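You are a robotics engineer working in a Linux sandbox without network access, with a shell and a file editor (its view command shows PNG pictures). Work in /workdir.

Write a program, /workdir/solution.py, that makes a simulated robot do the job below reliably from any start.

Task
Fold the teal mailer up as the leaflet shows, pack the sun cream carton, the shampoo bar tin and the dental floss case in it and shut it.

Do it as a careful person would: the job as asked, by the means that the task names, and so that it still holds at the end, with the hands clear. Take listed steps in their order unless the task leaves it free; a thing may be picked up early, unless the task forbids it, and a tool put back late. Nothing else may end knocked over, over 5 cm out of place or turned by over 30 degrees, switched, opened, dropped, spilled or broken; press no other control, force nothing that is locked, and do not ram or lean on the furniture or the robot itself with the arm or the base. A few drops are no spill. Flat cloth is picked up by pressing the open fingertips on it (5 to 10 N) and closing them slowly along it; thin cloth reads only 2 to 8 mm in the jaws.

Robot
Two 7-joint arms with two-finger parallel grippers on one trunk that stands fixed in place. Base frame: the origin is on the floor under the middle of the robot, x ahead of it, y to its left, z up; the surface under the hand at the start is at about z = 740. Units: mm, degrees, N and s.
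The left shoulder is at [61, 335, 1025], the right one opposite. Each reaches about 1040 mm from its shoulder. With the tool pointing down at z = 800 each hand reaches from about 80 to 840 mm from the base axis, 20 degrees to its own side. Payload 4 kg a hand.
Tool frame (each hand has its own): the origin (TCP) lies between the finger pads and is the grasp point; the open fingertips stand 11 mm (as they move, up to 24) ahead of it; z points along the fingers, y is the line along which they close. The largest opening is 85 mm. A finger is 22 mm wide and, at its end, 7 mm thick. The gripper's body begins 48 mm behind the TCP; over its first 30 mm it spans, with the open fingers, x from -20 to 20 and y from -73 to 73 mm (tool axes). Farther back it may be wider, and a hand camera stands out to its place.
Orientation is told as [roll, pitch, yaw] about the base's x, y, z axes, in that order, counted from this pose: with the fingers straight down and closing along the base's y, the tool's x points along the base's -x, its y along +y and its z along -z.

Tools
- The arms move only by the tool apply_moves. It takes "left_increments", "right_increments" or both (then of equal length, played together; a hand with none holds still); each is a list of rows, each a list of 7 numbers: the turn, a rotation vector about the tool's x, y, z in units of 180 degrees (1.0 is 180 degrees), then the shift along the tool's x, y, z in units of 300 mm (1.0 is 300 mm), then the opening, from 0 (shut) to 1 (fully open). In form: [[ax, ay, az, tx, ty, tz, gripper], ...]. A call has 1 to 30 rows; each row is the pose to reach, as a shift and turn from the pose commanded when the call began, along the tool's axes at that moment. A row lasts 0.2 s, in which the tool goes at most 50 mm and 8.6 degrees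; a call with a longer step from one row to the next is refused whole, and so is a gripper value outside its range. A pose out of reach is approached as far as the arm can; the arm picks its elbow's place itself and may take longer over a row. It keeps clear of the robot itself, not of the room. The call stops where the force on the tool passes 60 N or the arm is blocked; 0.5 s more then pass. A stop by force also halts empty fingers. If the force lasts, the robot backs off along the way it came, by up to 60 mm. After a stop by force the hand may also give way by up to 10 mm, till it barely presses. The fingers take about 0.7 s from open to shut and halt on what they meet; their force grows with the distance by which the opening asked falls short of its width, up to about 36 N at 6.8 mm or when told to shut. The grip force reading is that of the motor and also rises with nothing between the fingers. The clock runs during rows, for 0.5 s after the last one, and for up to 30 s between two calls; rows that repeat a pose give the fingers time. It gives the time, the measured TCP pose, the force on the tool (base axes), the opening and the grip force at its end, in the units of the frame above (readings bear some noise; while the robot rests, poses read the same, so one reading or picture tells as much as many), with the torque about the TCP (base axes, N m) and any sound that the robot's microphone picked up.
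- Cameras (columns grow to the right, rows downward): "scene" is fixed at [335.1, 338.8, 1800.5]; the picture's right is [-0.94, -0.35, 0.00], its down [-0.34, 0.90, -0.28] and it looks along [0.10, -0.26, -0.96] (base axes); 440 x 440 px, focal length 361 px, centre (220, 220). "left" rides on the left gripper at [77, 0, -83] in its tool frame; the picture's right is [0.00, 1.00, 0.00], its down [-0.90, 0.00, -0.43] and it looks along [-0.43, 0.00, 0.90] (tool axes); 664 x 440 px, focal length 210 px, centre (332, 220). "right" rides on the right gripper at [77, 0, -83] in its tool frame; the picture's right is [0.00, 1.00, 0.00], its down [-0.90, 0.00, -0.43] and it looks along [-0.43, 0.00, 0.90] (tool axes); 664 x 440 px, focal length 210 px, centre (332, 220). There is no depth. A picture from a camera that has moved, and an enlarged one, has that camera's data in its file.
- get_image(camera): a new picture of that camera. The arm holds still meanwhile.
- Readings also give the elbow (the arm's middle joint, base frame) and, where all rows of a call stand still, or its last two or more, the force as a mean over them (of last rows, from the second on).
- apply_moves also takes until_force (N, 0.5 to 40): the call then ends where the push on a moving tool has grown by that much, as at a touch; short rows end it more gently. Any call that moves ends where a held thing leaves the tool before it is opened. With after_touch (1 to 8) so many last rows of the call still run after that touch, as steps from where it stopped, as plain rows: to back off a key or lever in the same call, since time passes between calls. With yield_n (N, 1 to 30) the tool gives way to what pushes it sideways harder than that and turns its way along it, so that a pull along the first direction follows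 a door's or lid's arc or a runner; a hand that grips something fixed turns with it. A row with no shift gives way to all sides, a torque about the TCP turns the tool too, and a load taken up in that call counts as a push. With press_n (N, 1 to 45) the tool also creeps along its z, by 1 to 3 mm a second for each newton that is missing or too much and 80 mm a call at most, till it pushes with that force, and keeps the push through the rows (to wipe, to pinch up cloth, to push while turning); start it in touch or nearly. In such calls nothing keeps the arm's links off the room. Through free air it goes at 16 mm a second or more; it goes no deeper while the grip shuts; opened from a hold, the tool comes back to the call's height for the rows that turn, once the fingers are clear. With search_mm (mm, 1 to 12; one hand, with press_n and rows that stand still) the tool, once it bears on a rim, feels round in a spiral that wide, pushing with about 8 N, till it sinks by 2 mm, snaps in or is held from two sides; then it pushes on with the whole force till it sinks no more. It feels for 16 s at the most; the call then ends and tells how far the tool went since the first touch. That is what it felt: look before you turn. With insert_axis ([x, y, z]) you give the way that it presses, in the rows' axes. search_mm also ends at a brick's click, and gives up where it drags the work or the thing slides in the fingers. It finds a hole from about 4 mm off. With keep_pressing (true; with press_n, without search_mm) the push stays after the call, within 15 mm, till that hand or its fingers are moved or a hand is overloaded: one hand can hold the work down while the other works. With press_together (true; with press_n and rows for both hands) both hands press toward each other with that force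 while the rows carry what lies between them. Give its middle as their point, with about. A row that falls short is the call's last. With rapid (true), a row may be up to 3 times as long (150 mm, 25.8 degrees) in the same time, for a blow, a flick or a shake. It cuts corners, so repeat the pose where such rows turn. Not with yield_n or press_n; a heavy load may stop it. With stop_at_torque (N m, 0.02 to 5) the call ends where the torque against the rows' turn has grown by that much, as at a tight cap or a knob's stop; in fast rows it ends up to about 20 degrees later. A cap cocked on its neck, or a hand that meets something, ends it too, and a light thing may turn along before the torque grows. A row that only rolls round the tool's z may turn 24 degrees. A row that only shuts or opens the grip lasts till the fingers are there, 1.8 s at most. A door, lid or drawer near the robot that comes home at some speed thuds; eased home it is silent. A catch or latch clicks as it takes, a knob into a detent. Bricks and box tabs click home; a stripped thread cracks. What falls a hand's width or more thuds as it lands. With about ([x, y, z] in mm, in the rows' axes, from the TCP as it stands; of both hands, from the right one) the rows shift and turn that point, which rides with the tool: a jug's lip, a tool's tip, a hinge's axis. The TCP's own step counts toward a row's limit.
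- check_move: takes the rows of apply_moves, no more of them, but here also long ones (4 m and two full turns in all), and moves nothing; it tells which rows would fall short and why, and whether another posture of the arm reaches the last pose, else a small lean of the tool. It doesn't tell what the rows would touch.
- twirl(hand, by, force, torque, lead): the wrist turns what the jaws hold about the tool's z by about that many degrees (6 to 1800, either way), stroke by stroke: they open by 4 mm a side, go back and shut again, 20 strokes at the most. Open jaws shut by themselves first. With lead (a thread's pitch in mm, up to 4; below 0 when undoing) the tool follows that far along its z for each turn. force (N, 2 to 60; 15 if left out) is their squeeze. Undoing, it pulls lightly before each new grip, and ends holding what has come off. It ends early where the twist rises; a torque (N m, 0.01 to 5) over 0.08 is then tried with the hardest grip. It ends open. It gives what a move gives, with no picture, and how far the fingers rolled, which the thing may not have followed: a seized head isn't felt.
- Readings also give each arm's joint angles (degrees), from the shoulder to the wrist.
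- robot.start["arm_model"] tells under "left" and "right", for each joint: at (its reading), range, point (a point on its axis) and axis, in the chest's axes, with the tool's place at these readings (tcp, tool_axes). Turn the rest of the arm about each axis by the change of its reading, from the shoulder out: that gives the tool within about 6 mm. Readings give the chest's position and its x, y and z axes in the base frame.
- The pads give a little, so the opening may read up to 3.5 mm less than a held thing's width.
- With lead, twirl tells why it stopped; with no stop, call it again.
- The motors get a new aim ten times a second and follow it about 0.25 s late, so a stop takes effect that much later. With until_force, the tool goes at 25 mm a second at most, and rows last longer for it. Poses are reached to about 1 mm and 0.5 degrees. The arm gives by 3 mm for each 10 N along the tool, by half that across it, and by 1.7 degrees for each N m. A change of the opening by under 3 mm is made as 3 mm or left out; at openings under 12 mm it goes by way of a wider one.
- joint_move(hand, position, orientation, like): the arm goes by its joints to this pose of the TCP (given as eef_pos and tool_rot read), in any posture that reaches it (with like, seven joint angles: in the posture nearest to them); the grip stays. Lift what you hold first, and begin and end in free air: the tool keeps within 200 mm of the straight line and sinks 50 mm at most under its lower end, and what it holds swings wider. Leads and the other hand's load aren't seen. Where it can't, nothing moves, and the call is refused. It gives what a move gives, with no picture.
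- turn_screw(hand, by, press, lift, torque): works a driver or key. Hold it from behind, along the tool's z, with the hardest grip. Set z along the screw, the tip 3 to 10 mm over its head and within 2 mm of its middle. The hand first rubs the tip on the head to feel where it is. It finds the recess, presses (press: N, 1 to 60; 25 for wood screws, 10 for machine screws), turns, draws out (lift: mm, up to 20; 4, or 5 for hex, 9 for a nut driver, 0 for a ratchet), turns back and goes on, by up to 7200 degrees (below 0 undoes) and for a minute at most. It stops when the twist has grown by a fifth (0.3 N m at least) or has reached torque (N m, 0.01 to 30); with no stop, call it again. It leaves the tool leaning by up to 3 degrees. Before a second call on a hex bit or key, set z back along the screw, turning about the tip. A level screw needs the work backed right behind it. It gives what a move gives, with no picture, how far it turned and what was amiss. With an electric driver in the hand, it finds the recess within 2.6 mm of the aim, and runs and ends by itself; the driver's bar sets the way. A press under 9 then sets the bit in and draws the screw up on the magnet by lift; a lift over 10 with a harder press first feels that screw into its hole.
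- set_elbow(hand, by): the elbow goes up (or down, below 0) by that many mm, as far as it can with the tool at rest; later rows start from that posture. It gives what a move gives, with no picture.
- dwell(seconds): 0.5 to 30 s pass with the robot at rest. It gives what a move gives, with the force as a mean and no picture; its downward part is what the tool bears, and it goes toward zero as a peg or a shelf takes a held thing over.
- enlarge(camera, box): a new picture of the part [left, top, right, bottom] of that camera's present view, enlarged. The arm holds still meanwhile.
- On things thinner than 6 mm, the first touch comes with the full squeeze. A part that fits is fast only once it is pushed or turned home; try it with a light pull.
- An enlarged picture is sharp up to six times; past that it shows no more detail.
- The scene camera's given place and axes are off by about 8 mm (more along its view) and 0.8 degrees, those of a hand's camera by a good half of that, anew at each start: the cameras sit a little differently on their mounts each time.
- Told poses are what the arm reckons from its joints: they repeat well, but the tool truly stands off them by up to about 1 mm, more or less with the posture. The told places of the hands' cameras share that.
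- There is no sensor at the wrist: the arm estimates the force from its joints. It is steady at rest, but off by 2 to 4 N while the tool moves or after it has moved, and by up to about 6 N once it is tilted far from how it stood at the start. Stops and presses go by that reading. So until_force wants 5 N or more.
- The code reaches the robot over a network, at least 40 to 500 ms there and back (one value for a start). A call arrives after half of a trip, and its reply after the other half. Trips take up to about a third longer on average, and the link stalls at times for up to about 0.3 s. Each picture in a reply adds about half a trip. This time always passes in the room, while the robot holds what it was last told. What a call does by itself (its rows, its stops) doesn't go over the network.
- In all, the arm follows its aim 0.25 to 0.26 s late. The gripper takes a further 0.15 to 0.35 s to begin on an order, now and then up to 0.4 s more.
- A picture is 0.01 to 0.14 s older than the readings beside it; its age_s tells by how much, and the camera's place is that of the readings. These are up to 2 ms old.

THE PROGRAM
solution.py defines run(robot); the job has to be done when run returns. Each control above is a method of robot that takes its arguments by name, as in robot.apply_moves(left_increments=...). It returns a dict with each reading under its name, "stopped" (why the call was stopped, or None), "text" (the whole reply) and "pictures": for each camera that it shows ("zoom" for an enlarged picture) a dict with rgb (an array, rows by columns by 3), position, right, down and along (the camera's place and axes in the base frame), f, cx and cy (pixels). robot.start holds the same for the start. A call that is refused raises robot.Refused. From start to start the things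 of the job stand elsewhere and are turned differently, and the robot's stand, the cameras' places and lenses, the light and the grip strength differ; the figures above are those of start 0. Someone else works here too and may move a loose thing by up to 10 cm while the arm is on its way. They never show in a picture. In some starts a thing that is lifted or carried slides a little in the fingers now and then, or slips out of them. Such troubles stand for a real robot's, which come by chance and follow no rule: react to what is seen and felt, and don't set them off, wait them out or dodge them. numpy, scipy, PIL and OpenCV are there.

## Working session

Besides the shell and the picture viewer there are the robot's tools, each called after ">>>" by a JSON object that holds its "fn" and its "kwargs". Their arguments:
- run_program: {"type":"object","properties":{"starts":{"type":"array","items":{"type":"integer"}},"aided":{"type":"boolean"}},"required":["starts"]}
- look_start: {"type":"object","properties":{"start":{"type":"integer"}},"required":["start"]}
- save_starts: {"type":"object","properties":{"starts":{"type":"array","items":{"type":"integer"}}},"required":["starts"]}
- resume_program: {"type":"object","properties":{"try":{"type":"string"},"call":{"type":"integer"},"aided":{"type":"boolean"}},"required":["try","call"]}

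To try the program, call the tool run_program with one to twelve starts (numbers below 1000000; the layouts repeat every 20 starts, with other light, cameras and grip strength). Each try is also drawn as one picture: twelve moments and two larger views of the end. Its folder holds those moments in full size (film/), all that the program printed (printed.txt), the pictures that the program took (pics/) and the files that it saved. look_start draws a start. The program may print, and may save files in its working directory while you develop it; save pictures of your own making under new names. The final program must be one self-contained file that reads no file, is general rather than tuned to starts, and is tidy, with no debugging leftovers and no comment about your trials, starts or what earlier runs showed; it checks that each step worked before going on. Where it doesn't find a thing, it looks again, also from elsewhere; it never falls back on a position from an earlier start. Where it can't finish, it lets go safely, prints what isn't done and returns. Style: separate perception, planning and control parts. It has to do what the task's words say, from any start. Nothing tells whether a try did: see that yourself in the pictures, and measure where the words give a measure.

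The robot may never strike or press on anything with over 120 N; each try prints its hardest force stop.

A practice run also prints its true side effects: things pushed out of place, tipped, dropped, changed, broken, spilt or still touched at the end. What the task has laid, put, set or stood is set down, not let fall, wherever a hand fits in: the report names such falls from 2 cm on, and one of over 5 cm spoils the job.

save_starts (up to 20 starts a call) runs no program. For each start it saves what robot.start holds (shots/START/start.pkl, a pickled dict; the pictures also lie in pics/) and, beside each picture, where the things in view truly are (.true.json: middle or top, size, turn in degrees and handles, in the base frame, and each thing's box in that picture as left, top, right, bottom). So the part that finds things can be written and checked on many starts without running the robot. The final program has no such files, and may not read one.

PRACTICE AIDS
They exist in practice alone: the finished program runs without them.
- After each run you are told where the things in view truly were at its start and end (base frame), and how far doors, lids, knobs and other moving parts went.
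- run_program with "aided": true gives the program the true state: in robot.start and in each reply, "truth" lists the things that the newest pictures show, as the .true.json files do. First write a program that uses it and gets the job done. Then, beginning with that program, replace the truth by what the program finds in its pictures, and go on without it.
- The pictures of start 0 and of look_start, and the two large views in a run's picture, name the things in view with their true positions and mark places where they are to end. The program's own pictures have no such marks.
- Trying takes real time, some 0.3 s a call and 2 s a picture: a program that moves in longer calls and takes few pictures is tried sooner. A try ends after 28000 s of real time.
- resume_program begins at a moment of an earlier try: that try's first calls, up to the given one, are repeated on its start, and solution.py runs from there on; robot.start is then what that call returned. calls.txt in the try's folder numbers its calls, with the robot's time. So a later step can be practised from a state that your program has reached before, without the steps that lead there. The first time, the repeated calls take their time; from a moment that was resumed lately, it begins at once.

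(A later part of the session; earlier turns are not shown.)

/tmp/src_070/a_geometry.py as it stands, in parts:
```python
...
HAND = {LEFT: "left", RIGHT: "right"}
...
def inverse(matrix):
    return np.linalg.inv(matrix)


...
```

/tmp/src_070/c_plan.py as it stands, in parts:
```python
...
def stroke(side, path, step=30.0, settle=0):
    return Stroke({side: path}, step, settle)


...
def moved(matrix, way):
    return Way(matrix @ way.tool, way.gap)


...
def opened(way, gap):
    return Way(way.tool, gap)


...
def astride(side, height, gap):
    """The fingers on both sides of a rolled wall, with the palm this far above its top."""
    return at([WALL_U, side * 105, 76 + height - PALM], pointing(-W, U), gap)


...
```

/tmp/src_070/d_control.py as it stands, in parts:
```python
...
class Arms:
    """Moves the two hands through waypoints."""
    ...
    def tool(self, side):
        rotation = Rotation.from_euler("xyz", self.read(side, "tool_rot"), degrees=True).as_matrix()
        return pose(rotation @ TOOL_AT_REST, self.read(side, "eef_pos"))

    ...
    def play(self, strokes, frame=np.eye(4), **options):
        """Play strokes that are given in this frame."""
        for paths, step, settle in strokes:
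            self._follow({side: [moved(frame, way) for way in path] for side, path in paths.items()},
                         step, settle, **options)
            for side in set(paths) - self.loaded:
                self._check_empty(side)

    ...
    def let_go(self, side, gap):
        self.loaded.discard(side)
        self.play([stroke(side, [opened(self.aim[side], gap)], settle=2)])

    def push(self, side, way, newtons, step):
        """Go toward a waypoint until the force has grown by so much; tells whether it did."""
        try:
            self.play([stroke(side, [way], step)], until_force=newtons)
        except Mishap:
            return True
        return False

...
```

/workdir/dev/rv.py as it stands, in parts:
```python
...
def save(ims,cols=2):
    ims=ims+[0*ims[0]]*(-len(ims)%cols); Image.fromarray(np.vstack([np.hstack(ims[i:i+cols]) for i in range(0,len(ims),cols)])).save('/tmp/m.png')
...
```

```bash
cd /workdir/runs; awk '/^== lock the left/{c=1} /^== slide/{c=0} c' 064_start48/log.txt | cut -c1-200 | head -60; echo; for d in 064_start4[2-9] 064_start5[01]; do echo "## $d"; grep -E "roll_wall R" $d/log.txt | awk '{print}' | grep -B1 -A0 -E "w(1[0-9]|2[0-9]|[0-9]) " | sed -E 's/bf[^ ]+//; s/stopped.*//' | cut -c1-110 | grep -vE " w0 | w38 " ; done
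```

```text
== lock the left wall call 142 t=276 edge 262
143 roll_wall L[-7 217 57] F[-1 1 1] w0 lO=38 lW=1 bf?/90.2 z67.4 w0.0 [1 2 0 0]  
144 roll_wall L[-8 114 125] F[-1 1 1] w0 lO=87 lBE=89 lFE=89 lW=4 lI=4 bf?/90.2 [1 1 0 0]  
145 roll_wall L[-7 98 100] F[0 1 2] w56 lO=90 lW=33 lI=13 bf?/90.2 [1 1 -1 0]  
146 roll_wall L[-7 86 49] F[1 1 3] w49 lW=100 lI=17 bf?/90.1 z69.8 w49.3 [1 1 0 0]  
147 roll_wall L[-7 92 9] F[0 -1 2] w39 lI=56 bf88.4/90.1 z31.3 w38.9 [1 2 0 0]  
148 roll_wall L[-7 97 9] F[0 -1 1] w30 lW=98 lI=65 bf?/90.1 z32.1 w29.6  
149 roll_wall L[-7 103 10] F[-2 -2 7] w20 lW=77 lI=94 bf?/90.1 z34.1 w20.0 [1 3 0 0]  
!! Could not lock the left wall: something is caught in the left fingers
151 back_off L[-7 103 12] F[0 1 0] w40 lW=80 lI=99 [1 2 0 0] click, click 
152 back_off L[-7 104 79] F[0 0 0] w40  
153 back_off L[-7 103 215] F[1 -1 0] w40  
154 set_down R[-66 -38 36] F[1 0 0] w3 [0 1 0 0]  
155 back_off R[-67 -39 36] F[1 0 -1] w23  
156 back_off R[-66 -65 101] F[2 1 0] w23  
157 back_off R[-67 -65 218] F[2 0 1] w23  
158 park L[0 241 231] F[0 -1 0] w85  
159 park R[0 -243 235] F[1 1 0] w85  
161 LOOK fit_ 2: s0.91 err[-0.9 -1.1 -0.1] lBE=84/90 lO=90/90 lW=54/80 lI=59/99 rBE=84/90 0.2s
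162 hold R[-66 -39 38] F[1 0 2] w51 [1 1 0 0]  
163 hold R[-66 -38 35] F[1 0 2] w3 [0 1 0 0]  
164 roll_wall L[-8 148 53] F[-1 1 1] w59 bf?/90.1 z61.1 w59.2  
165 roll_wall L[-9 91 79] F[-1 0 2] w59 bf?/90.2 z93.6 w59.2  
166 roll_wall L[-9 86 49] F[0 0 0] w49 bf?/90.1 z69.2 w48.7  
167 roll_wall L[-9 92 10] F[0 -1 0] w38 bf?/90.1 z32.1 w38.0  
168 roll_wall L[-9 97 9] F[0 0 0] w25 bf?/90.1 z32.9 w25.2 [0 0 0 0]  
169 roll_wall L[-9 104 8] F[0 2 0] w10 bf?/90.1 z32.2 w9.6 [1 -1 -1 0]  
170 roll_wall L[-9 104 8] F[0 0 -1] w16 lW=82 bf?/90.1 z32.1 w16.5 [0 1 0 0]  
171 roll_wall L[-9 105 8] F[0 2 0] w10 bf?/90.1 z32.1 w9.9 [0 0 0 0]  
172 roll_wall L[-9 105 4] F[-1 0 3] w10 e22 lW=91 lI=89 bf?/90.1 z27.8 w10.4  stopped in row 12 (left hand): the force on the tool changed by as much as 
173 roll_wall L[-8 104 8] F[0 0 -1] w42 bf?/90.1 z30.3 w42.0 [0 1 0 0]  
174 roll_wall L[-7 103 6] F[-1 -1 3] w42 e22 lW=94 lI=86 bf?/90.1 z27.9 w42.0  stopped in row 12 (left hand): the force on the tool changed by as much as 
175 roll_wall L[-9 106 100] F[0 0 1] w42 bf?/90.1  
176 park L[0 243 233] F[-2 0 0] w85  
177 LOOK fit_ 1: s0.94 err[0.5 -1.8 0.1] B=90/89 lBE=84/90 lO=93/90 lW=90/94 lI=90/86 rBE=84/90 0.2s

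## 064_start42
--
116 roll_wall R[-8 -98 10] F[1 2 0] w29 rW=96 rI=67 lBE=82 lFE=84  z33.1 w28.7 [0 -2 0 0]  
117 roll_wall R[-7 -108 10] F[1 -1 5] w9 rW=71 rI=109 lBE=77 lFE=81  z33.9 w9.2 [1 -2 0 0]  
118 roll_wall R[-7 -108 10] F[1 1 0] w16 e4 rW=78 rI=102  z34.0 w15.8  
119 roll_wall R[-7 -108 10] F[1 0 0] w9 e4  z34.0 w9.2  
120 roll_wall R[-7 -106 4] F[3 0 1] w9 e23 rW=80  z28.5 w9.2 [1 -1 0 0] click, click 
## 064_start43
--
117 roll_wall R[-10 -98 8] F[-1 3 1] w29 lBE=84 lFE=84 rI=66  z31.8 w29.2 [-1 -3 1 0]  
118 roll_wall R[-8 -107 9] F[-1 -2 5] w9 rI=109 rW=72  z33.1 w9.2 [1 -2 1 0]  
119 roll_wall R[-8 -107 9] F[0 1 -1] w16 rI=101 rW=78  z33.2 w16.3  
120 roll_wall R[-8 -107 10] F[0 1 0] w10 e4  z34.3 w9.5  
121 roll_wall R[-8 -106 3] F[1 -3 1] w9 e22 rI=90 rW=90  z27.5 w9.2 [1 -1 0 0] click, click 
## 064_start44
--
116 roll_wall R[-8 -98 9] F[1 3 1] w29 rW=96 lBE=82 rI=68 lFE=85  z32.9 w28.9 [1 -2 0 0]  
117 roll_wall R[-7 -108 10] F[0 -3 7] w9 e4 rW=71 lBE=78 rI=109 lW=1 lFE=80  z34.2 w9.1 [2 -2 0 0]  
118 roll_wall R[-7 -108 10] F[0 0 0] w16 e4 rW=78 rI=101  z34.3 w16.3  
119 roll_wall R[-7 -108 10] F[0 0 0] w10 e4  z34.2 w9.5  
120 roll_wall R[-7 -105 4] F[0 -1 1] w10 e22 rW=89 rI=92  z28.1 w9.5 [3 0 0 0] click, click 
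## 064_start45
--
117 roll_wall R[-7 -97 9] F[1 3 0] w30 lBE=82 lFE=81 rI=66  z32.2 w29.6 [1 -2 1 0]  
118 roll_wall R[-7 -108 9] F[-2 -3 6] w9 e4 lBE=77 rW=70 lFE=76 rI=110  z33.7 w9.3 [1 -2 0 0]  
119 roll_wall R[-7 -108 10] F[0 2 -1] w16 e4 rW=79 rI=100  z33.7 w16.5  
120 roll_wall R[-7 -108 9] F[0 2 -1] w10 e4  z33.7 w9.6  
121 roll_wall R[-7 -106 4] F[0 -1 0] w9 e22 rW=82 rI=98  z28.1 w9.3 [1 0 0 0] click, click 
## 064_start46
--
117 roll_wall R[-7 -98 9] F[-1 -2 0] w28 q[32 74 -64 60 -118 -73 95] lBE=82 rW=94 rI=70 lFE=84  z32.6 w28.5 [2
118 roll_wall R[-6 -107 9] F[-2 -2 5] w9 q[34 74 -62 56 -119 -78 96] lBE=80 rW=70 lW=1 rI=110 lFE=80  z33.5 w9
119 roll_wall R[-6 -107 9] F[-1 -1 1] w16 q[34 74 -62 56 -119 -78 96] rW=78 rI=101  z33.5 w15.9  
120 roll_wall R[-7 -107 9] F[-1 0 1] w10 q[34 74 -62 57 -119 -78 96]  z33.5 w9.6  
121 roll_wall R[-6 -106 3] F[1 -3 2] w9 e22 q[34 74 -62 56 -119 -77 96] rW=90 rI=91  z27.7 w9.3 [2 -1 0 0] cli
## 064_start47
--
117 roll_wall R[-9 -98 9] F[1 4 1] w30 q[32 74 -64 59 -118 -74 96] lBE=83 lFE=85 rI=65  z32.0 w29.5 [-1 -3 0 0
118 roll_wall R[-8 -108 9] F[1 -3 6] w9 q[34 74 -63 56 -119 -78 98] lBE=80 lFE=80 rI=110 rW=70  z33.5 w9.1 [1 
119 roll_wall R[-8 -108 9] F[0 1 0] w16 q[34 74 -63 56 -119 -78 98] rI=101 rW=79  z33.6 w16.3  
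120 roll_wall R[-8 -108 9] F[0 1 0] w10 q[34 74 -63 56 -119 -78 98]  z33.6 w9.6  
121 roll_wall R[-8 -105 4] F[0 -1 2] w10 e22 q[34 75 -62 56 -118 -77 97] rI=91 rW=89  z28.0 w10.1 [1 -1 0 0] c
## 064_start48
--
116 roll_wall R[-10 -96 8] F[0 3 2] w30 rI=66 lBE=82 lFE=86 rW=96  z31.6 w29.6 [0 -1 0 0]  
117 roll_wall R[-8 -107 10] F[0 -4 6] w9 rI=110 lBE=80 lFE=83 rW=70  z33.9 w9.3 [1 -1 0 0]  
118 roll_wall R[-7 -107 10] F[1 -1 0] w16 rI=100 rW=79  z33.8 w16.5  
119 roll_wall R[-7 -107 10] F[0 -1 0] w10 e4  z34.7 w9.6 click, click 
120 roll_wall R[-8 -106 4] F[0 -3 1] w10 e23 rI=91 rW=89  z28.5 w9.9  
## 064_start49
--
116 roll_wall R[-9 -94 8] F[1 0 2] w39 rI=61  z30.2 w38.8  
117 roll_wall R[-9 -97 9] F[0 4 0] w29 rI=67 rW=96 lBE=80 lFE=81  z32.7 w29.0 [0 -2 -1 0]  
118 roll_wall R[-8 -108 9] F[0 -2 3] w9 rI=110 rW=70 lBE=75 lW=1 lFE=75  z33.2 w9.1 [1 -2 -1 0]  
119 roll_wall R[-8 -108 9] F[0 0 -1] w16 rI=102 rW=78  z33.2 w16.4  
120 roll_wall R[-8 -108 9] F[0 1 -1] w9  z33.2 w9.1  
121 roll_wall R[-8 -107 3] F[2 -2 1] w9 e22 rI=91 rW=89  z27.6 w9.4 [1 -1 -1 0] click, click 
## 064_start50
--
116 roll_wall R[-6 -99 9] F[0 4 0] w29 lBE=83 lFE=84 rI=67 rW=96  z32.4 w28.8 [3 -3 0 0]  
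117 roll_wall R[-5 -108 10] F[-1 1 6] w9 e6 lBE=78 lFE=78 rI=110 rW=70  z34.2 w9.2 [5 -3 0 0]  
118 roll_wall R[-5 -108 10] F[-2 3 0] w16 e6 rI=102 rW=78  z34.3 w16.4  
119 roll_wall R[-5 -108 10] F[-2 3 0] w9 e6  z34.3 w9.2  
120 roll_wall R[-5 -108 3] F[-2 -1 2] w9 e22 rI=91 rW=89  z27.7 w9.2 [4 -3 0 0] click, click 
## 064_start51
--
115 roll_wall R[-8 -94 10] F[-2 3 1] w40 rI=57  z32.0 w39.6  
116 roll_wall R[-7 -99 10] F[-4 2 3] w26 lBE=80 rW=90 rI=75  z33.9 w26.4 [1 -3 0 0]  
117 roll_wall R[-7 -106 10] F[-4 -2 6] w9 e4 rW=72 lFE=83 rI=109  z34.7 w9.2 [1 -1 0 0]  
118 roll_wall R[-7 -106 11] F[-1 0 1] w16 e4 rW=78 rI=101  z34.7 w16.4  
119 roll_wall R[-7 -106 10] F[-1 1 0] w10 e4  z34.7 w9.6  
120 roll_wall R[-6 -106 3] F[-3 -1 2] w9 e22 lBE=78 rW=90 rI=90  z27.7 w9.2 click, click 
```

```bash
cd /workdir/runs; for s in 52 53 56 59; do echo "## $s"; grep -n dwell 070_start$s/calls.txt | cut -d: -f2- | tr '\n' ';'; echo; done; cp /workdir/solution.py /tmp/solution_070.py; cat > /workdir/solution.py <<'E'
def run(robot):
    def show(r):
        print('t',r['t'],'L',r['left_eef_pos'],r['left_width'],r['left_finger_force'],r['left_wrist_force'],'R',r['right_eef_pos'],r['right_width'],r['right_finger_force'],r['right_wrist_force'],r.get('heard'))
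        print('  ',[(t['name'][12:],round(t['now'])) for t in r.get('truth') or [] if 'now' in t],[(t['centre'],t['yaw'],t['tilt']) for t in r.get('truth') or [] if t['name']=='teal mailer'])
    show(robot.start)
    for c in ('scene','left','right'): show(robot.get_image(camera=c))
E
```

```text
## 52
33 64.2 s dwell;53 106.5 s dwell;119 236.6 s dwell;314 582.0 s dwell;
## 53
33 73.4 s dwell;53 119.8 s dwell;283 572.0 s dwell;
## 56
33 72.3 s dwell;52 118.0 s dwell;118 257.9 s dwell;314 665.5 s dwell;340 712.4 s dwell;
## 59
43 98.6 s dwell;63 142.2 s dwell;160 336.5 s dwell;346 647.3 s dwell;
```

>>> {"fn": "resume_program", "kwargs": {"try": "070_start52", "call": 119, "aided": true}}

```text
start 52: the program crashed; ended at 237 s after 1 calls; force stops 0; side effects: post box left front ear is still touched; post box left back ear is still touched; post box right side is still touched; post box right inner is still touched; picture: runs/071_start52/film.png
truly, at the start (base frame, mm): teal mailer middle [455.0, 180.0, 741.0], turned -68.0 degrees; sun cream carton middle [427.0, -193.0, 756.0], turned -80.0 degrees; teal mailer inside top [459.0, 181.0, 743.0], turned -68.0 degrees; shampoo bar tin middle [505.0, -171.0, 755.0], turned -91.0 degrees; dental floss case middle [592.0, -181.0, 754.0], turned -77.0 degrees; teal mailer back wall middle [551.0, 219.0, 741.0], turned to -0.0 degrees (shut 90.0, open 0.0); teal mailer left back ear middle [498.0, 343.0, 741.0], turned to 0.0 degrees (shut 90.0, open 0.0); teal mailer left outer wall middle [400.0, 314.0, 741.0], turned to 0.0 degrees (shut 90.0, open 0.0); teal mailer right back ear middle [601.0, 93.0, 741.0], turned to 0.0 degrees (shut 90.0, open 0.0); teal mailer lid middle [644.0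, 258.0, 741.0], turned to 0.0 degrees (shut 90.0, open 0.0); toiletry board middle [511.0, -183.0, 745.0], turned -83.0 degrees; teal mailer front wall middle [360.0, 140.0, 741.0], turned to 0.0 degrees (shut 90.0, open 0.0); teal mailer right outer wall middle [510.0, 46.0, 741.0], turned to 0.0 degrees (shut 90.0, open 0.0); teal mailer left wall top middle [385.0, 351.0, 741.0], turned to 0.0 degrees (shut 90.0, open 0.0); teal mailer left lid wing middle [597.0, 373.0, 741.0], turned to 0.0 degrees (shut 90.0, open 0.0); teal mailer right wall top middle [526.0, 9.0, 741.0], turned to 0.0 degrees (shut 90.0, open 0.0)
truly, at the end (base frame, mm): teal mailer middle [439.0, 295.0, 741.0], turned -90.0 degrees; sun cream carton middle [427.0, -193.0, 756.0], turned -80.0 degrees; teal mailer inside top [443.0, 295.0, 743.0], turned -90.0 degrees; shampoo bar tin middle [505.0, -171.0, 755.0], turned -91.0 degrees; dental floss case middle [592.0, -181.0, 754.0], turned -77.0 degrees; teal mailer right inner wall middle [440.0, 200.0, 781.0], turned to 93.8 degrees (shut 90.0, open 0.0); teal mailer right outer wall middle [440.0, 187.0, 778.0], turned to 89.8 degrees (shut 90.0, open 0.0); teal mailer right front ear middle [402.0, 190.0, 778.0], turned to 89.6 degrees (shut 90.0, open 0.0); teal mailer right wall top middle [440.0, 190.0, 815.0], turned to 76.4 degrees (shut 90.0, open 0.0); teal mailer right back ear middle [478.0, 190.0, 778.0], turned to 89.6 degrees (shut 90.0, open 0.0); teal mailer left back ear middle [479.0, 407.0, 778.0], turned to 77.3 degrees (shut 90.0, open 0.0); teal mailer left front ear middle [401.0, 407.0, 778.0], turned to 78.0 degrees (shut 90.0, open 0.0); teal mailer left outer wall middle [439.0, 440.0, 742.0], turned to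 0.2 degrees (shut 90.0, open 0.0); teal mailer left lid wing middle [536.0, 420.0, 875.0], turned to 0.5 degrees (shut 90.0, open 0.0); teal mailer left wall top middle [439.0, 480.0, 742.0], turned to 0.7 degrees (shut 90.0, open 0.0); teal mailer front wall middle [372.0, 295.0, 778.0], turned to 88.0 degrees (shut 90.0, open 0.0)
truly, parts that move: teal mailer back wall turns from 90 (shut) to 0 (open) degrees: -0 at the start, -0 to 139.2 on the way, 87.5 at the end; teal mailer left back ear turns from 90 (shut) to 0 (open) degrees: 0 at the start, -6.8 to 160.5 on the way, 77.3 at the end; teal mailer left outer wall turns from 90 (shut) to 0 (open) degrees: 0 at the start, 0 to 7.9 on the way, 0.2 at the end; teal mailer right back ear turns from 90 (shut) to 0 (open) degrees: 0 at the start, -0.7 to 159.3 on the way, 89.6 at the end; teal mailer lid turns from 90 (shut) to 0 (open) degrees: 0 at the start, -41.4 to 25.9 on the way, -19.9 at the end; teal mailer front wall turns from 90 (shut) to 0 (open) degrees: 0 at the start, 0 to 140.3 on the way, 88 at the end; teal mailer right outer wall turns from 90 (shut) to 0 (open) degrees: 0 at the start, -1.2 to 90.3 on the way, 89.8 at the end; teal mailer left wall top turns from 90 (shut) to 0 (open) degrees: 0 at the start, 0 to 2.9 on the way, 0.7 at the end
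t 236.6 L [440.6, 407.4, 824.9] 76.7 1.6 [0.2, 1.4, 5.7] R [431.2, 196.1, 773.9] 21.6 16.1 [0.4, -1.5, 4.9] None
   [('right inner wall', 91), ('right outer wall', 90), ('right front ear', 90), ('right wall top', 78), ('right back ear', 90), ('left back ear', 77), ('left front ear', 78), ('left outer wall', 0), ('left lid wing', 0), ('left wall top', 1), ('front wall', 88)] [([439.0, 295.0, 741.0], -90.0, 0)]
Traceback (most recent call last):
  File "solution.py", line 6, in run
    for c in ('scene','left','right'): show(robot.get_image(camera=c))
                                       ~~~~^^^^^^^^^^^^^^^^^^^^^^^^^^^
  File "solution.py", line 3, in show
    print('t',r['t'],'L',r['left_eef_pos'],r['left_width'],r['left_finger_force'],r['left_wrist_force'],'R',r['right_eef_pos'],r['right_width'],r['right_finger_force'],r['right_wrist_force'],r.get('heard'))
              ~^^^^^
KeyError: 't'
```

```bash
cd /workdir/dev; cat > /tmp/probe.py <<'E'

def run(robot):
    arms=Arms(robot); T={}
    side=min(HAND,key=lambda s:arms.tool(s)[2,3])
    def show(tag):
        r=arms.reading
        for t in r.get('truth') or []: T[t['name']]=t
        h=HAND[side]
        print(tag,'t',r['t'],r[h+'_eef_pos'],'w',r[h+'_width'],'ff',r[h+'_finger_force'],r[h+'_wrist_force'],r.get('heard'),[round(T['teal mailer %s %s'%(h,n)]['now']) for n in('outer wall','wall top','inner wall')],T['teal mailer']['centre'][:2])
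    show('start')
    p=arms.tool(side)
    F=p@inverse(astride(side,3,0).tool)
    arms.aim[side]=opened(arms.aim[side],0)
    arms.loaded.add(side)
    arms.let_go(side,30); show('open30')
    arms.loaded.add(side)
    arms.play([stroke(side,[astride(side,3,0)],4,settle=4)],F); show('pinch')
    arms.let_go(side,16); show('16')
    arms.let_go(side,9); show('9')
    arms.push(side,moved(F,astride(side,-22,9)),28,1.5); show('push')
    arms.play([stroke(side,[astride(side,3,42)],settle=2)],F); show('42')
    arms.push(side,moved(F,astride(side,-22,42)),28,1.5); show('push')
    arms.play([stroke(side,[astride(side,95,42)])],F); show('up')
E
cat /tmp/solution_070.py /tmp/probe.py > /workdir/solution.py
```

```text
(no output)
```

>>> {"fn": "resume_program", "kwargs": {"try": "070_start52", "call": 119, "aided": true}}

```text
start 52: the program ran to its end; ended at 256 s after 8 calls; force stops 0; side effects: post box left back ear is still touched; picture: runs/072_start52/film.png
truly, at the start (base frame, mm): teal mailer middle [455.0, 180.0, 741.0], turned -68.0 degrees; sun cream carton middle [427.0, -193.0, 756.0], turned -80.0 degrees; teal mailer inside top [459.0, 181.0, 743.0], turned -68.0 degrees; shampoo bar tin middle [505.0, -171.0, 755.0], turned -91.0 degrees; dental floss case middle [592.0, -181.0, 754.0], turned -77.0 degrees; teal mailer back wall middle [551.0, 219.0, 741.0], turned to -0.0 degrees (shut 90.0, open 0.0); teal mailer left back ear middle [498.0, 343.0, 741.0], turned to 0.0 degrees (shut 90.0, open 0.0); teal mailer left outer wall middle [400.0, 314.0, 741.0], turned to 0.0 degrees (shut 90.0, open 0.0); teal mailer right back ear middle [601.0, 93.0, 741.0], turned to 0.0 degrees (shut 90.0, open 0.0); teal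 mailer lid middle [644.0, 258.0, 741.0], turned to 0.0 degrees (shut 90.0, open 0.0); toiletry board middle [511.0, -183.0, 745.0], turned -83.0 degrees; teal mailer front wall middle [360.0, 140.0, 741.0], turned to 0.0 degrees (shut 90.0, open 0.0); teal mailer right outer wall middle [510.0, 46.0, 741.0], turned to 0.0 degrees (shut 90.0, open 0.0); teal mailer left wall top middle [385.0, 351.0, 741.0], turned to 0.0 degrees (shut 90.0, open 0.0); teal mailer left lid wing middle [597.0, 373.0, 741.0], turned to 0.0 degrees (shut 90.0, open 0.0); teal mailer right wall top middle [526.0, 9.0, 741.0], turned to 0.0 degrees (shut 90.0, open 0.0)
truly, at the end (base frame, mm): teal mailer middle [440.0, 301.0, 741.0], turned -91.0 degrees; sun cream carton middle [427.0, -193.0, 756.0], turned -80.0 degrees; teal mailer inside top [444.0, 301.0, 743.0], turned -91.0 degrees; shampoo bar tin middle [505.0, -171.0, 755.0], turned -91.0 degrees; dental floss case middle [592.0, -181.0, 754.0], turned -77.0 degrees; teal mailer right wall top middle [439.0, 196.0, 814.0], turned to 91.0 degrees (shut 90.0, open 0.0); teal mailer left front ear middle [404.0, 412.0, 777.0], turned to 79.4 degrees (shut 90.0, open 0.0); teal mailer left back ear middle [480.0, 412.0, 778.0], turned to 77.2 degrees (shut 90.0, open 0.0); teal mailer right inner wall middle [439.0, 200.0, 778.0], turned to 88.5 degrees (shut 90.0, open 0.0); teal mailer right outer wall middle [439.0, 193.0, 778.0], turned to 89.6 degrees (shut 90.0, open 0.0); teal mailer left outer wall middle [442.0, 446.0, 742.0], turned to 0.2 degrees (shut 90.0, open 0.0); teal mailer right back ear middle [476.0, 196.0, 778.0], turned to 89.6 degrees (shut 90.0, open 0.0); teal mailer right lid wing middle [532.0,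 176.0, 876.0], turned to 1.0 degrees (shut 90.0, open 0.0); teal mailer left lid wing middle [535.0, 425.0, 875.0], turned to 0.5 degrees (shut 90.0, open 0.0); teal mailer left wall top middle [443.0, 486.0, 742.0], turned to 0.7 degrees (shut 90.0, open 0.0); teal mailer front wall middle [373.0, 302.0, 778.0], turned to 89.1 degrees (shut 90.0, open 0.0)
truly, parts that move: teal mailer back wall turns from 90 (shut) to 0 (open) degrees: -0 at the start, -0 to 88.1 on the way, 88.1 at the end; teal mailer left back ear turns from 90 (shut) to 0 (open) degrees: 0 at the start, 0 to 79 on the way, 77.2 at the end; teal mailer left outer wall turns from 90 (shut) to 0 (open) degrees: 0 at the start, 0 to 0.3 on the way, 0.2 at the end; teal mailer right back ear turns from 90 (shut) to 0 (open) degrees: 0 at the start, 0 to 89.6 on the way, 89.6 at the end; teal mailer lid turns from 90 (shut) to 0 (open) degrees: 0 at the start, 0 to 0 on the way, 0 at the end; teal mailer front wall turns from 90 (shut) to 0 (open) degrees: 0 at the start, 0 to 89.1 on the way, 89.1 at the end; teal mailer right outer wall turns from 90 (shut) to 0 (open) degrees: 0 at the start, 0 to 89.8 on the way, 89.6 at the end; teal mailer left wall top turns from 90 (shut) to 0 (open) degrees: 0 at the start, 0 to 0.7 on the way, 0.7 at the end
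start t 236.6 [431.2, 196.1, 773.9] w 21.6 ff 16.1 [0.4, -1.5, 4.9] None [90, 78, 91] [439.0, 295.0]
open30 t 239.9 [431.2, 193.8, 775.5] w 30.0 ff 0.0 [2.3, 1.2, -0.1] None [90, 80, 99] [440.0, 297.0]
pinch t 242.1 [432.3, 193.0, 775.5] w 9.2 ff 20.0 [1.2, -2.7, 1.3] click, click [90, 81, 100] [440.0, 298.0]
16 t 243.7 [432.0, 195.0, 775.5] w 16.5 ff 0.1 [3.4, 0.1, -0.3] None [90, 81, 98] [440.0, 298.0]
9 t 245.2 [431.7, 193.9, 775.4] w 10.0 ff 2.6 [1.7, -2.9, 0.2] None [90, 81, 98] [440.0, 299.0]
push t 248.9 [432.2, 196.7, 768.8] w 9.2 ff 19.3 [2.1, -0.8, -1.0] None [90, 84, 96] [440.0, 302.0]
42 t 250.1 [430.2, 195.6, 773.4] w 42.4 ff 0.0 [4.7, 0.8, 0.7] None [90, 84, 96] [440.0, 301.0]
push t 254.3 [430.7, 196.7, 767.7] w 42.4 ff 0.1 [2.6, 0.0, 2.8] None [90, 91, 88] [440.0, 301.0]
up t 255.7 [431.0, 195.1, 865.4] w 42.4 ff 0.0 [1.5, 0.2, 0.0] None [90, 91, 88] [440.0, 301.0]
```

>>> {"fn": "resume_program", "kwargs": {"try": "070_start56", "call": 118, "aided": true}}

```text
start 56: the program ran to its end; ended at 279 s after 8 calls; force stops 0; side effects: post box left back ear is still touched; picture: runs/073_start56/film.png
truly, at the start (base frame, mm): teal mailer middle [391.0, 260.0, 741.0], turned -99.0 degrees; sun cream carton middle [580.0, -227.0, 756.0], turned 2.0 degrees; teal mailer inside top [395.0, 259.0, 743.0], turned -99.0 degrees; shampoo bar tin middle [570.0, -147.0, 755.0], turned -9.0 degrees; dental floss case middle [592.0, -62.0, 754.0], turned 5.0 degrees; teal mailer left back ear middle [513.0, 377.0, 741.0], turned to 0.0 degrees (shut 90.0, open 0.0); teal mailer left lid wing middle [614.0, 349.0, 741.0], turned to 0.0 degrees (shut 90.0, open 0.0); teal mailer back wall middle [493.0, 243.0, 741.0], turned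 to -0.0 degrees (shut 90.0, open 0.0); teal mailer lid middle [593.0, 227.0, 741.0], turned to -0.0 degrees (shut 90.0, open 0.0); teal mailer left outer wall middle [415.0, 403.0, 741.0], turned to 0.0 degrees (shut 90.0, open 0.0); teal mailer left wall top middle [421.0, 442.0, 741.0], turned to 0.0 degrees (shut 90.0, open 0.0); teal mailer tuck flap middle [689.0, 211.0, 741.0], turned to -0.0 degrees (shut 90.0, open 0.0); teal mailer left inner wall middle [427.0, 481.0, 741.0], turned to 0.0 degrees (shut 90.0, open 0.0); teal mailer right lid wing middle [573.0, 104.0, 741.0], turned to 0.0 degrees (shut 90.0, open 0.0); teal mailer right back ear middle [469.0, 110.0, 741.0], turned to 0.0 degrees (shut 90.0, open 0.0); teal mailer left front ear middle [313.0, 410.0, 741.0], turned to -0.0 degrees (shut 90.0, open 0.0)
truly, at the end (base frame, mm): teal mailer middle [437.0, 301.0, 741.0], turned -91.0 degrees; sun cream carton middle [580.0, -227.0, 756.0], turned 2.0 degrees; teal mailer inside top [441.0, 301.0, 743.0], turned -91.0 degrees; shampoo bar tin middle [570.0, -147.0, 755.0], turned -9.0 degrees; dental floss case middle [592.0, -62.0, 754.0], turned 5.0 degrees; teal mailer right wall top middle [436.0, 196.0, 815.0], turned to 90.1 degrees (shut 90.0, open 0.0); teal mailer left back ear middle [477.0, 413.0, 777.0], turned to 75.2 degrees (shut 90.0, open 0.0); teal mailer left front ear middle [401.0, 414.0, 777.0], turned to 77.3 degrees (shut 90.0, open 0.0); teal mailer right inner wall middle [436.0, 200.0, 778.0], turned to 89.3 degrees (shut 90.0, open 0.0); teal mailer right outer wall middle [436.0, 193.0, 778.0], turned to 89.6 degrees (shut 90.0, open 0.0); teal mailer left outer wall middle [439.0, 446.0, 742.0], turned to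 0.2 degrees (shut 90.0, open 0.0); teal mailer right back ear middle [473.0, 196.0, 777.0], turned to 89.6 degrees (shut 90.0, open 0.0); teal mailer right lid wing middle [528.0, 176.0, 875.0], turned to -0.3 degrees (shut 90.0, open 0.0); teal mailer left lid wing middle [531.0, 425.0, 875.0], turned to 0.5 degrees (shut 90.0, open 0.0); teal mailer left wall top middle [440.0, 486.0, 742.0], turned to 0.7 degrees (shut 90.0, open 0.0); teal mailer back wall middle [505.0, 300.0, 778.0], turned to 88.8 degrees (shut 90.0, open 0.0)
truly, parts that move: teal mailer left back ear turns from 90 (shut) to 0 (open) degrees: 0 at the start, -5.8 to 159.3 on the way, 75.2 at the end; teal mailer left lid wing turns from 90 (shut) to 0 (open) degrees: 0 at the start, -0.4 to 10.5 on the way, 0.5 at the end; teal mailer back wall turns from 90 (shut) to 0 (open) degrees: -0 at the start, -0 to 138.4 on the way, 88.8 at the end; teal mailer lid turns from 90 (shut) to 0 (open) degrees: -0 at the start, -41.3 to 25.4 on the way, -20 at the end; teal mailer left outer wall turns from 90 (shut) to 0 (open) degrees: 0 at the start, 0 to 7.9 on the way, 0.2 at the end; teal mailer left wall top turns from 90 (shut) to 0 (open) degrees: 0 at the start, 0 to 2.8 on the way, 0.7 at the end; teal mailer tuck flap turns from 90 (shut) to 0 (open) degrees: -0 at the start, -0 to -0 on the way, 0 at the end; teal mailer left inner wall turns from 90 (shut) to 0 (open) degrees: 0 at the start, 0 to 2.4 on the way, 0.9 at the end
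start t 257.9 [428.9, 195.8, 773.3] w 24.4 ff 16.0 [-2.4, -2.1, 6.5] None [90, 82, 86] [437.0, 294.0]
open30 t 260.6 [428.9, 195.0, 773.8] w 30.0 ff 0.1 [-0.7, -0.3, 1.3] None [90, 71, 105] [438.0, 297.0]
pinch t 262.8 [429.1, 194.5, 774.0] w 9.2 ff 19.6 [-1.4, -1.9, -1.0] None [90, 70, 110] [438.0, 300.0]
16 t 264.6 [429.0, 195.3, 774.2] w 16.3 ff 0.0 [-2.3, 0.2, 0.9] None [90, 77, 102] [438.0, 300.0]
9 t 266.4 [428.8, 194.5, 774.0] w 10.0 ff 1.8 [-2.9, -1.3, 0.7] None [90, 78, 102] [438.0, 300.0]
push t 270.5 [429.9, 196.7, 768.1] w 10.0 ff 1.7 [-3.2, -1.3, 1.0] click, click [90, 89, 91] [439.0, 301.0]
42 t 271.9 [427.9, 195.3, 772.3] w 42.2 ff 0.0 [-3.3, 2.1, 1.0] None [90, 88, 91] [437.0, 301.0]
push t 276.2 [428.7, 196.8, 767.7] w 42.2 ff 0.1 [-2.3, 0.3, 1.7] None [90, 90, 89] [437.0, 301.0]
up t 278.5 [428.2, 194.7, 863.5] w 42.2 ff 0.0 [-2.3, 1.8, -0.1] None [90, 90, 89] [437.0, 301.0]
```

>>> {"fn": "resume_program", "kwargs": {"try": "070_start59", "call": 160, "aided": true}}

```text
start 59: the program crashed; ended at 345 s after 2 calls; force stops 0; side effects: post box front is still touched; post box left side is still touched; post box left inner is still touched; picture: runs/074_start59/film.png
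truly, at the start (base frame, mm): teal mailer middle [391.0, 73.0, 741.0], turned -109.0 degrees; sun cream carton middle [428.0, -271.0, 756.0], turned -96.0 degrees; teal mailer inside top [395.0, 71.0, 743.0], turned -109.0 degrees; shampoo bar tin middle [508.0, -272.0, 755.0], turned -107.0 degrees; dental floss case middle [589.0, -305.0, 754.0], turned -93.0 degrees; teal mailer back wall middle [489.0, 40.0, 741.0], turned to -0.0 degrees (shut 90.0, open 0.0); toiletry board middle [511.0, -284.0, 745.0], turned -99.0 degrees; teal mailer left back ear middle [531.0, 168.0, 741.0], turned to 0.0 degrees (shut 90.0, open 0.0); teal mailer lid middle [585.0, 8.0, 741.0], turned to 0.0 degrees (shut 90.0, open 0.0); teal mailer right back ear middle [445.0, -88.0, 741.0], turned to 0.0 degrees (shut 90.0, open 0.0); teal mailer left outer wall middle [438.0, 210.0, 741.0], turned to 0.0 degrees (shut 90.0, open 0.0); teal mailer right outer wall middle [345.0, -65.0, 741.0], turned to 0.0 degrees (shut 90.0, open 0.0); teal mailer front wall middle [294.0, 106.0, 741.0], turned to 0.0 degrees (shut 90.0, open 0.0); teal mailer left lid wing middle [626.0, 125.0, 741.0], turned to 0.0 degrees (shut 90.0, open 0.0); teal mailer right lid wing middle [546.0, -111.0, 741.0], turned to 0.0 degrees (shut 90.0, open 0.0); teal mailer left wall top middle [450.0, 248.0, 741.0], turned to 0.0 degrees (shut 90.0, open 0.0)
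truly, at the end (base frame, mm): teal mailer middle [440.0, 224.0, 750.0], turned -90.0 degrees; sun cream carton middle [430.0, -270.0, 756.0], turned -97.0 degrees; teal mailer inside top [444.0, 224.0, 752.0], turned -90.0 degrees; shampoo bar tin middle [511.0, -272.0, 755.0], turned -108.0 degrees; dental floss case middle [591.0, -306.0, 754.0], turned -94.0 degrees; teal mailer left inner wall middle [440.0, 316.0, 782.0], turned to 61.1 degrees (shut 90.0, open 0.0); teal mailer left outer wall middle [440.0, 335.0, 779.0], turned to 90.3 degrees (shut 90.0, open 0.0); teal mailer left front ear middle [404.0, 331.0, 779.0], turned to 90.0 degrees (shut 90.0, open 0.0); teal mailer front wall middle [373.0, 227.0, 788.0], turned to 89.4 degrees (shut 90.0, open 0.0); teal mailer left wall top middle [441.0, 333.0, 815.0], turned to 99.4 degrees (shut 90.0, open 0.0); teal mailer left back ear middle [478.0, 331.0, 778.0], turned to 90.0 degrees (shut 90.0, open 0.0); teal mailer right front ear middle [403.0, 122.0, 793.0], turned to 89.6 degrees (shut 90.0, open 0.0); teal mailer right inner wall middle [440.0, 126.0, 794.0], turned to 88.9 degrees (shut 90.0, open 0.0); teal mailer right outer wall middle [440.0, 118.0, 794.0], turned to 89.6 degrees (shut 90.0, open 0.0); teal mailer right wall top middle [441.0, 124.0, 830.0], turned to 90.5 degrees (shut 90.0, open 0.0); teal mailer back wall middle [508.0, 226.0, 785.0], turned to 88.4 degrees (shut 90.0, open 0.0)
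truly, parts that move: teal mailer back wall turns from 90 (shut) to 0 (open) degrees: -0 at the start, -0 to 140.3 on the way, 88.4 at the end; teal mailer left back ear turns from 90 (shut) to 0 (open) degrees: 0 at the start, -8.8 to 160.3 on the way, 90 at the end; teal mailer lid turns from 90 (shut) to 0 (open) degrees: 0 at the start, -43.6 to 25.9 on the way, -21.2 at the end; teal mailer right back ear turns from 90 (shut) to 0 (open) degrees: 0 at the start, -0.7 to 158.7 on the way, 89.6 at the end; teal mailer left outer wall turns from 90 (shut) to 0 (open) degrees: 0 at the start, 0 to 90.3 on the way, 90.3 at the end; teal mailer right outer wall turns from 90 (shut) to 0 (open) degrees: 0 at the start, -1 to 90.3 on the way, 89.6 at the end; teal mailer front wall turns from 90 (shut) to 0 (open) degrees: 0 at the start, 0 to 143 on the way, 89.4 at the end; teal mailer left lid wing turns from 90 (shut) to 0 (open) degrees: 0 at the start, -0.4 to 10.3 on the way, 0.6 at the end
start t 336.5 [425.9, 317.3, 779.2] w 53.6 ff 14.3 [-1.8, 2.6, 16.0] None [90, 100, 61] [440.0, 221.0]
Traceback (most recent call last):
  File "solution.py", line 1664, in run
    arms.let_go(side,30); show('open30')
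    ~~~~~~~~~~~^^^^^^^^^
  File "solution.py", line 1196, in let_go
    self.play([stroke(side, [opened(self.aim[side], gap)], settle=2)])
    ~~~~~~~~~^^^^^^^^^^^^^^^^^^^^^^^^^^^^^^^^^^^^^^^^^^^^^^^^^^^^^^^^^
  File "solution.py", line 1172, in play
    self._check_empty(side)
    ~~~~~~~~~~~~~~~~~^^^^^^
  File "solution.py", line 1178, in _check_empty
    raise Mishap(f"something is caught in the {HAND[side]} fingers")
<run_path>.Mishap: something is caught in the left fingers
```

```bash
cd /workdir/runs; ls 074_start59 074_start59/film 074_start59/pics; sed -n 135,200p 070_start59/calls.txt | tr '\n' ';'; python3 - <<'E'
from PIL import Image
Image.open('/workdir/runs/074_start59/film.png').crop((0,600,1280,1000)).save('/tmp/a.png')
E
```

```text
074_start59:
calls.txt
film
film.png
printed.txt
solution.py

074_start59/film:
00_0s.png
01_32s.png
02_56s.png
03_75s.png
04_93s.png
05_112s.png
06_142s.png
07_168s.png
08_200s.png
09_237s.png
10_298s.png
11_345s.png
135 288.2 s apply_moves;136 289.6 s apply_moves;137 291.7 s apply_moves;138 295.0 s apply_moves;139 295.1 s get_image;140 295.4 s get_image;141 297.9 s apply_moves;142 299.9 s apply_moves;143 301.0 s apply_moves;144 302.6 s apply_moves;145 302.7 s get_image;146 306.4 s apply_moves;147 307.4 s apply_moves;148 308.9 s apply_moves;149 309.9 s apply_moves;150 313.1 s apply_moves;151 316.7 s apply_moves;152 319.7 s apply_moves;153 319.8 s get_image;154 324.1 s apply_moves;155 327.1 s apply_moves;156 328.8 s apply_moves;157 331.7 s apply_moves;158 334.0 s apply_moves;159 335.2 s apply_moves;160 336.5 s dwell;161 339.1 s apply_moves;162 340.1 s apply_moves;163 341.6 s apply_moves;164 343.4 s apply_moves;165 345.0 s apply_moves;166 346.1 s apply_moves;167 347.5 s apply_moves;168 350.9 s apply_moves;169 352.7 s apply_moves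;170 352.8 s get_image;171 353.0 s get_image;172 355.5 s apply_moves;173 357.5 s apply_moves;174 361.9 s apply_moves;175 364.3 s apply_moves;176 366.9 s apply_moves;177 369.2 s apply_moves;178 370.9 s apply_moves;179 372.7 s apply_moves;180 374.6 s apply_moves;181 376.2 s apply_moves;182 379.1 s apply_moves;183 380.3 s apply_moves;184 383.4 s apply_moves;185 384.8 s apply_moves;186 388.1 s apply_moves;187 388.3 s get_image;188 389.6 s apply_moves;189 389.7 s get_image;190 391.7 s apply_moves;191 392.7 s apply_moves;192 394.5 s apply_moves;193 394.6 s get_image;194 394.9 s get_image;195 397.3 s apply_moves;196 397.4 s get_image;197 399.3 s apply_moves;198 399.4 s get_image;199 400.8 s apply_moves;200 400.9 s get_image;ls: cannot access '074_start59/pics': No such file or directory
```

View /tmp/a.png

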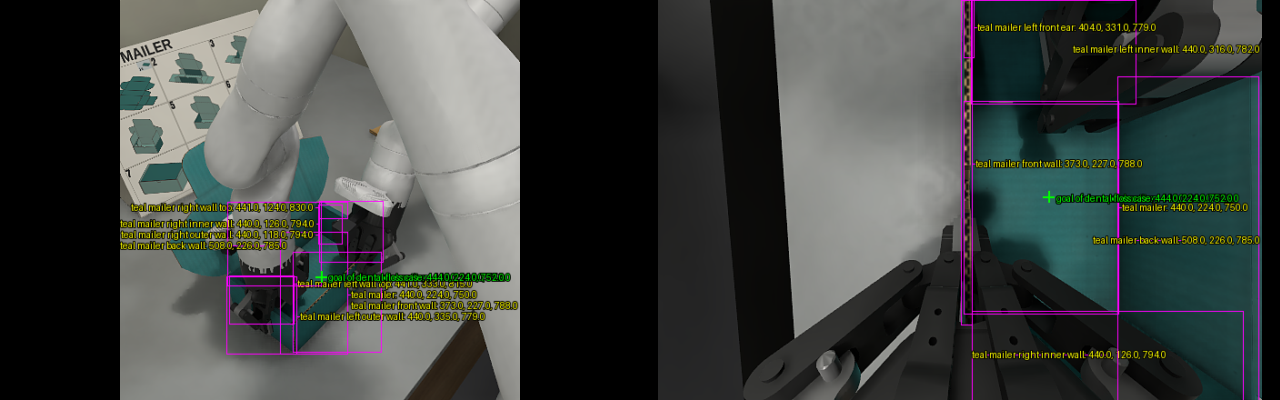

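```bash
cd /workdir; cat > solution.py <<'E'
def run(robot):
    r=robot.start
    print({k:r[k] for k in r if k.startswith(('left_','right_')) and 'elbow' not in k and 'torque' not in k},r.get('stopped'))
    print('  ',[(t['name'][12:],round(t['now'])) for t in r.get('truth') or [] if 'now' in t and 'left' in t['name']],[(t['centre'],t['yaw'],t['tilt']) for t in r.get('truth') or [] if t['name']=='teal mailer'])
E
```

```text
(no output)
```

>>> {"fn": "resume_program", "kwargs": {"try": "070_start59", "call": 157, "aided": true}}

```text
start 59: the program ran to its end; ended at 332 s after 0 calls; force stops 0; side effects: post box front is still touched; post box left side is still touched; post box left inner is still touched; picture: runs/075_start59/film.png
truly, at the start (base frame, mm): teal mailer middle [391.0, 73.0, 741.0], turned -109.0 degrees; sun cream carton middle [428.0, -271.0, 756.0], turned -96.0 degrees; teal mailer inside top [395.0, 71.0, 743.0], turned -109.0 degrees; shampoo bar tin middle [508.0, -272.0, 755.0], turned -107.0 degrees; dental floss case middle [589.0, -305.0, 754.0], turned -93.0 degrees; teal mailer back wall middle [489.0, 40.0, 741.0], turned to -0.0 degrees (shut 90.0, open 0.0); toiletry board middle [511.0, -284.0, 745.0], turned -99.0 degrees; teal mailer left back ear middle [531.0, 168.0, 741.0], turned to 0.0 degrees (shut 90.0, open 0.0); teal mailer lid middle [585.0, 8.0, 741.0], turned to 0.0 degrees (shut 90.0, open 0.0); teal mailer right back ear middle [445.0, -88.0, 741.0], turned to 0.0 degrees (shut 90.0, open 0.0); teal mailer left outer wall middle [438.0, 210.0, 741.0], turned to 0.0 degrees (shut 90.0, open 0.0); teal mailer right outer wall middle [345.0, -65.0, 741.0], turned to 0.0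 degrees (shut 90.0, open 0.0); teal mailer front wall middle [294.0, 106.0, 741.0], turned to 0.0 degrees (shut 90.0, open 0.0); teal mailer left lid wing middle [626.0, 125.0, 741.0], turned to 0.0 degrees (shut 90.0, open 0.0); teal mailer right lid wing middle [546.0, -111.0, 741.0], turned to 0.0 degrees (shut 90.0, open 0.0); teal mailer left wall top middle [450.0, 248.0, 741.0], turned to 0.0 degrees (shut 90.0, open 0.0)
truly, at the end (base frame, mm): teal mailer middle [438.0, 220.0, 746.0], turned -91.0 degrees; sun cream carton middle [430.0, -270.0, 756.0], turned -97.0 degrees; teal mailer inside top [442.0, 220.0, 747.0], turned -91.0 degrees; shampoo bar tin middle [511.0, -272.0, 755.0], turned -108.0 degrees; dental floss case middle [591.0, -306.0, 754.0], turned -94.0 degrees; teal mailer left wall top middle [442.0, 326.0, 816.0], turned to 99.6 degrees (shut 90.0, open 0.0); teal mailer left inner wall middle [441.0, 288.0, 803.0], turned to 11.0 degrees (shut 90.0, open 0.0); teal mailer front wall middle [372.0, 221.0, 784.0], turned to 88.4 degrees (shut 90.0, open 0.0); teal mailer left outer wall middle [441.0, 329.0, 780.0], turned to 90.3 degrees (shut 90.0, open 0.0); teal mailer left front ear middle [404.0, 326.0, 781.0], turned to 90.3 degrees (shut 90.0, open 0.0); teal mailer left back ear middle [478.0, 325.0, 779.0], turned to 90.1 degrees (shut 90.0, open 0.0); teal mailer right front ear middle [401.0, 116.0, 785.0], turned to 89.6 degrees (shut 90.0, open 0.0); teal mailer right inner wall middle [438.0, 119.0, 785.0], turned to 88.9 degrees (shut 90.0, open 0.0); teal mailer right outer wall middle [438.0, 112.0, 785.0], turned to 89.6 degrees (shut 90.0, open 0.0); teal mailer right wall top middle [439.0, 116.0, 821.0], turned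 to 90.6 degrees (shut 90.0, open 0.0); teal mailer right back ear middle [475.0, 115.0, 783.0], turned to 89.6 degrees (shut 90.0, open 0.0)
truly, parts that move: teal mailer back wall turns from 90 (shut) to 0 (open) degrees: -0 at the start, -0 to 140.3 on the way, 88.4 at the end; teal mailer left back ear turns from 90 (shut) to 0 (open) degrees: 0 at the start, -8.8 to 160.3 on the way, 90.1 at the end; teal mailer lid turns from 90 (shut) to 0 (open) degrees: 0 at the start, -43.6 to 25.9 on the way, -21.2 at the end; teal mailer right back ear turns from 90 (shut) to 0 (open) degrees: 0 at the start, -0.7 to 158.7 on the way, 89.6 at the end; teal mailer left outer wall turns from 90 (shut) to 0 (open) degrees: 0 at the start, 0 to 90.3 on the way, 90.3 at the end; teal mailer right outer wall turns from 90 (shut) to 0 (open) degrees: 0 at the start, -1 to 90.3 on the way, 89.6 at the end; teal mailer front wall turns from 90 (shut) to 0 (open) degrees: 0 at the start, 0 to 143 on the way, 88.4 at the end; teal mailer left lid wing turns from 90 (shut) to 0 (open) degrees: 0 at the start, -0.4 to 10.3 on the way, 0.6 at the end
{'left_eef_pos': [426.4, 312.0, 813.0], 'left_tool_rot': [9.4, 0.0, -178.1], 'left_wrist_force': [0.6, 10.3, 10.7], 'left_width': 54.3, 'left_finger_force': 8.1, 'left_joint angles': [-14.1, 30.5, -11.9, 119.9, -6.7, 30.6, 7.7], 'right_eef_pos': [371.8, 186.4, 793.4], 'right_tool_rot': [-0.4, 20.2, -90.6], 'right_wrist_force': [-2.0, -8.3, -4.6], 'right_width': 3.0, 'right_finger_force': 29.3, 'right_joint angles': [41.6, 48.0, -18.1, 91.0, 2.1, 26.4, 35.6]} None
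   [('left wall top', 100), ('left inner wall', 11), ('left outer wall', 90), ('left front ear', 90), ('left back ear', 90)] [([438.0, 220.0, 746.0], -91.0, 2)]
```

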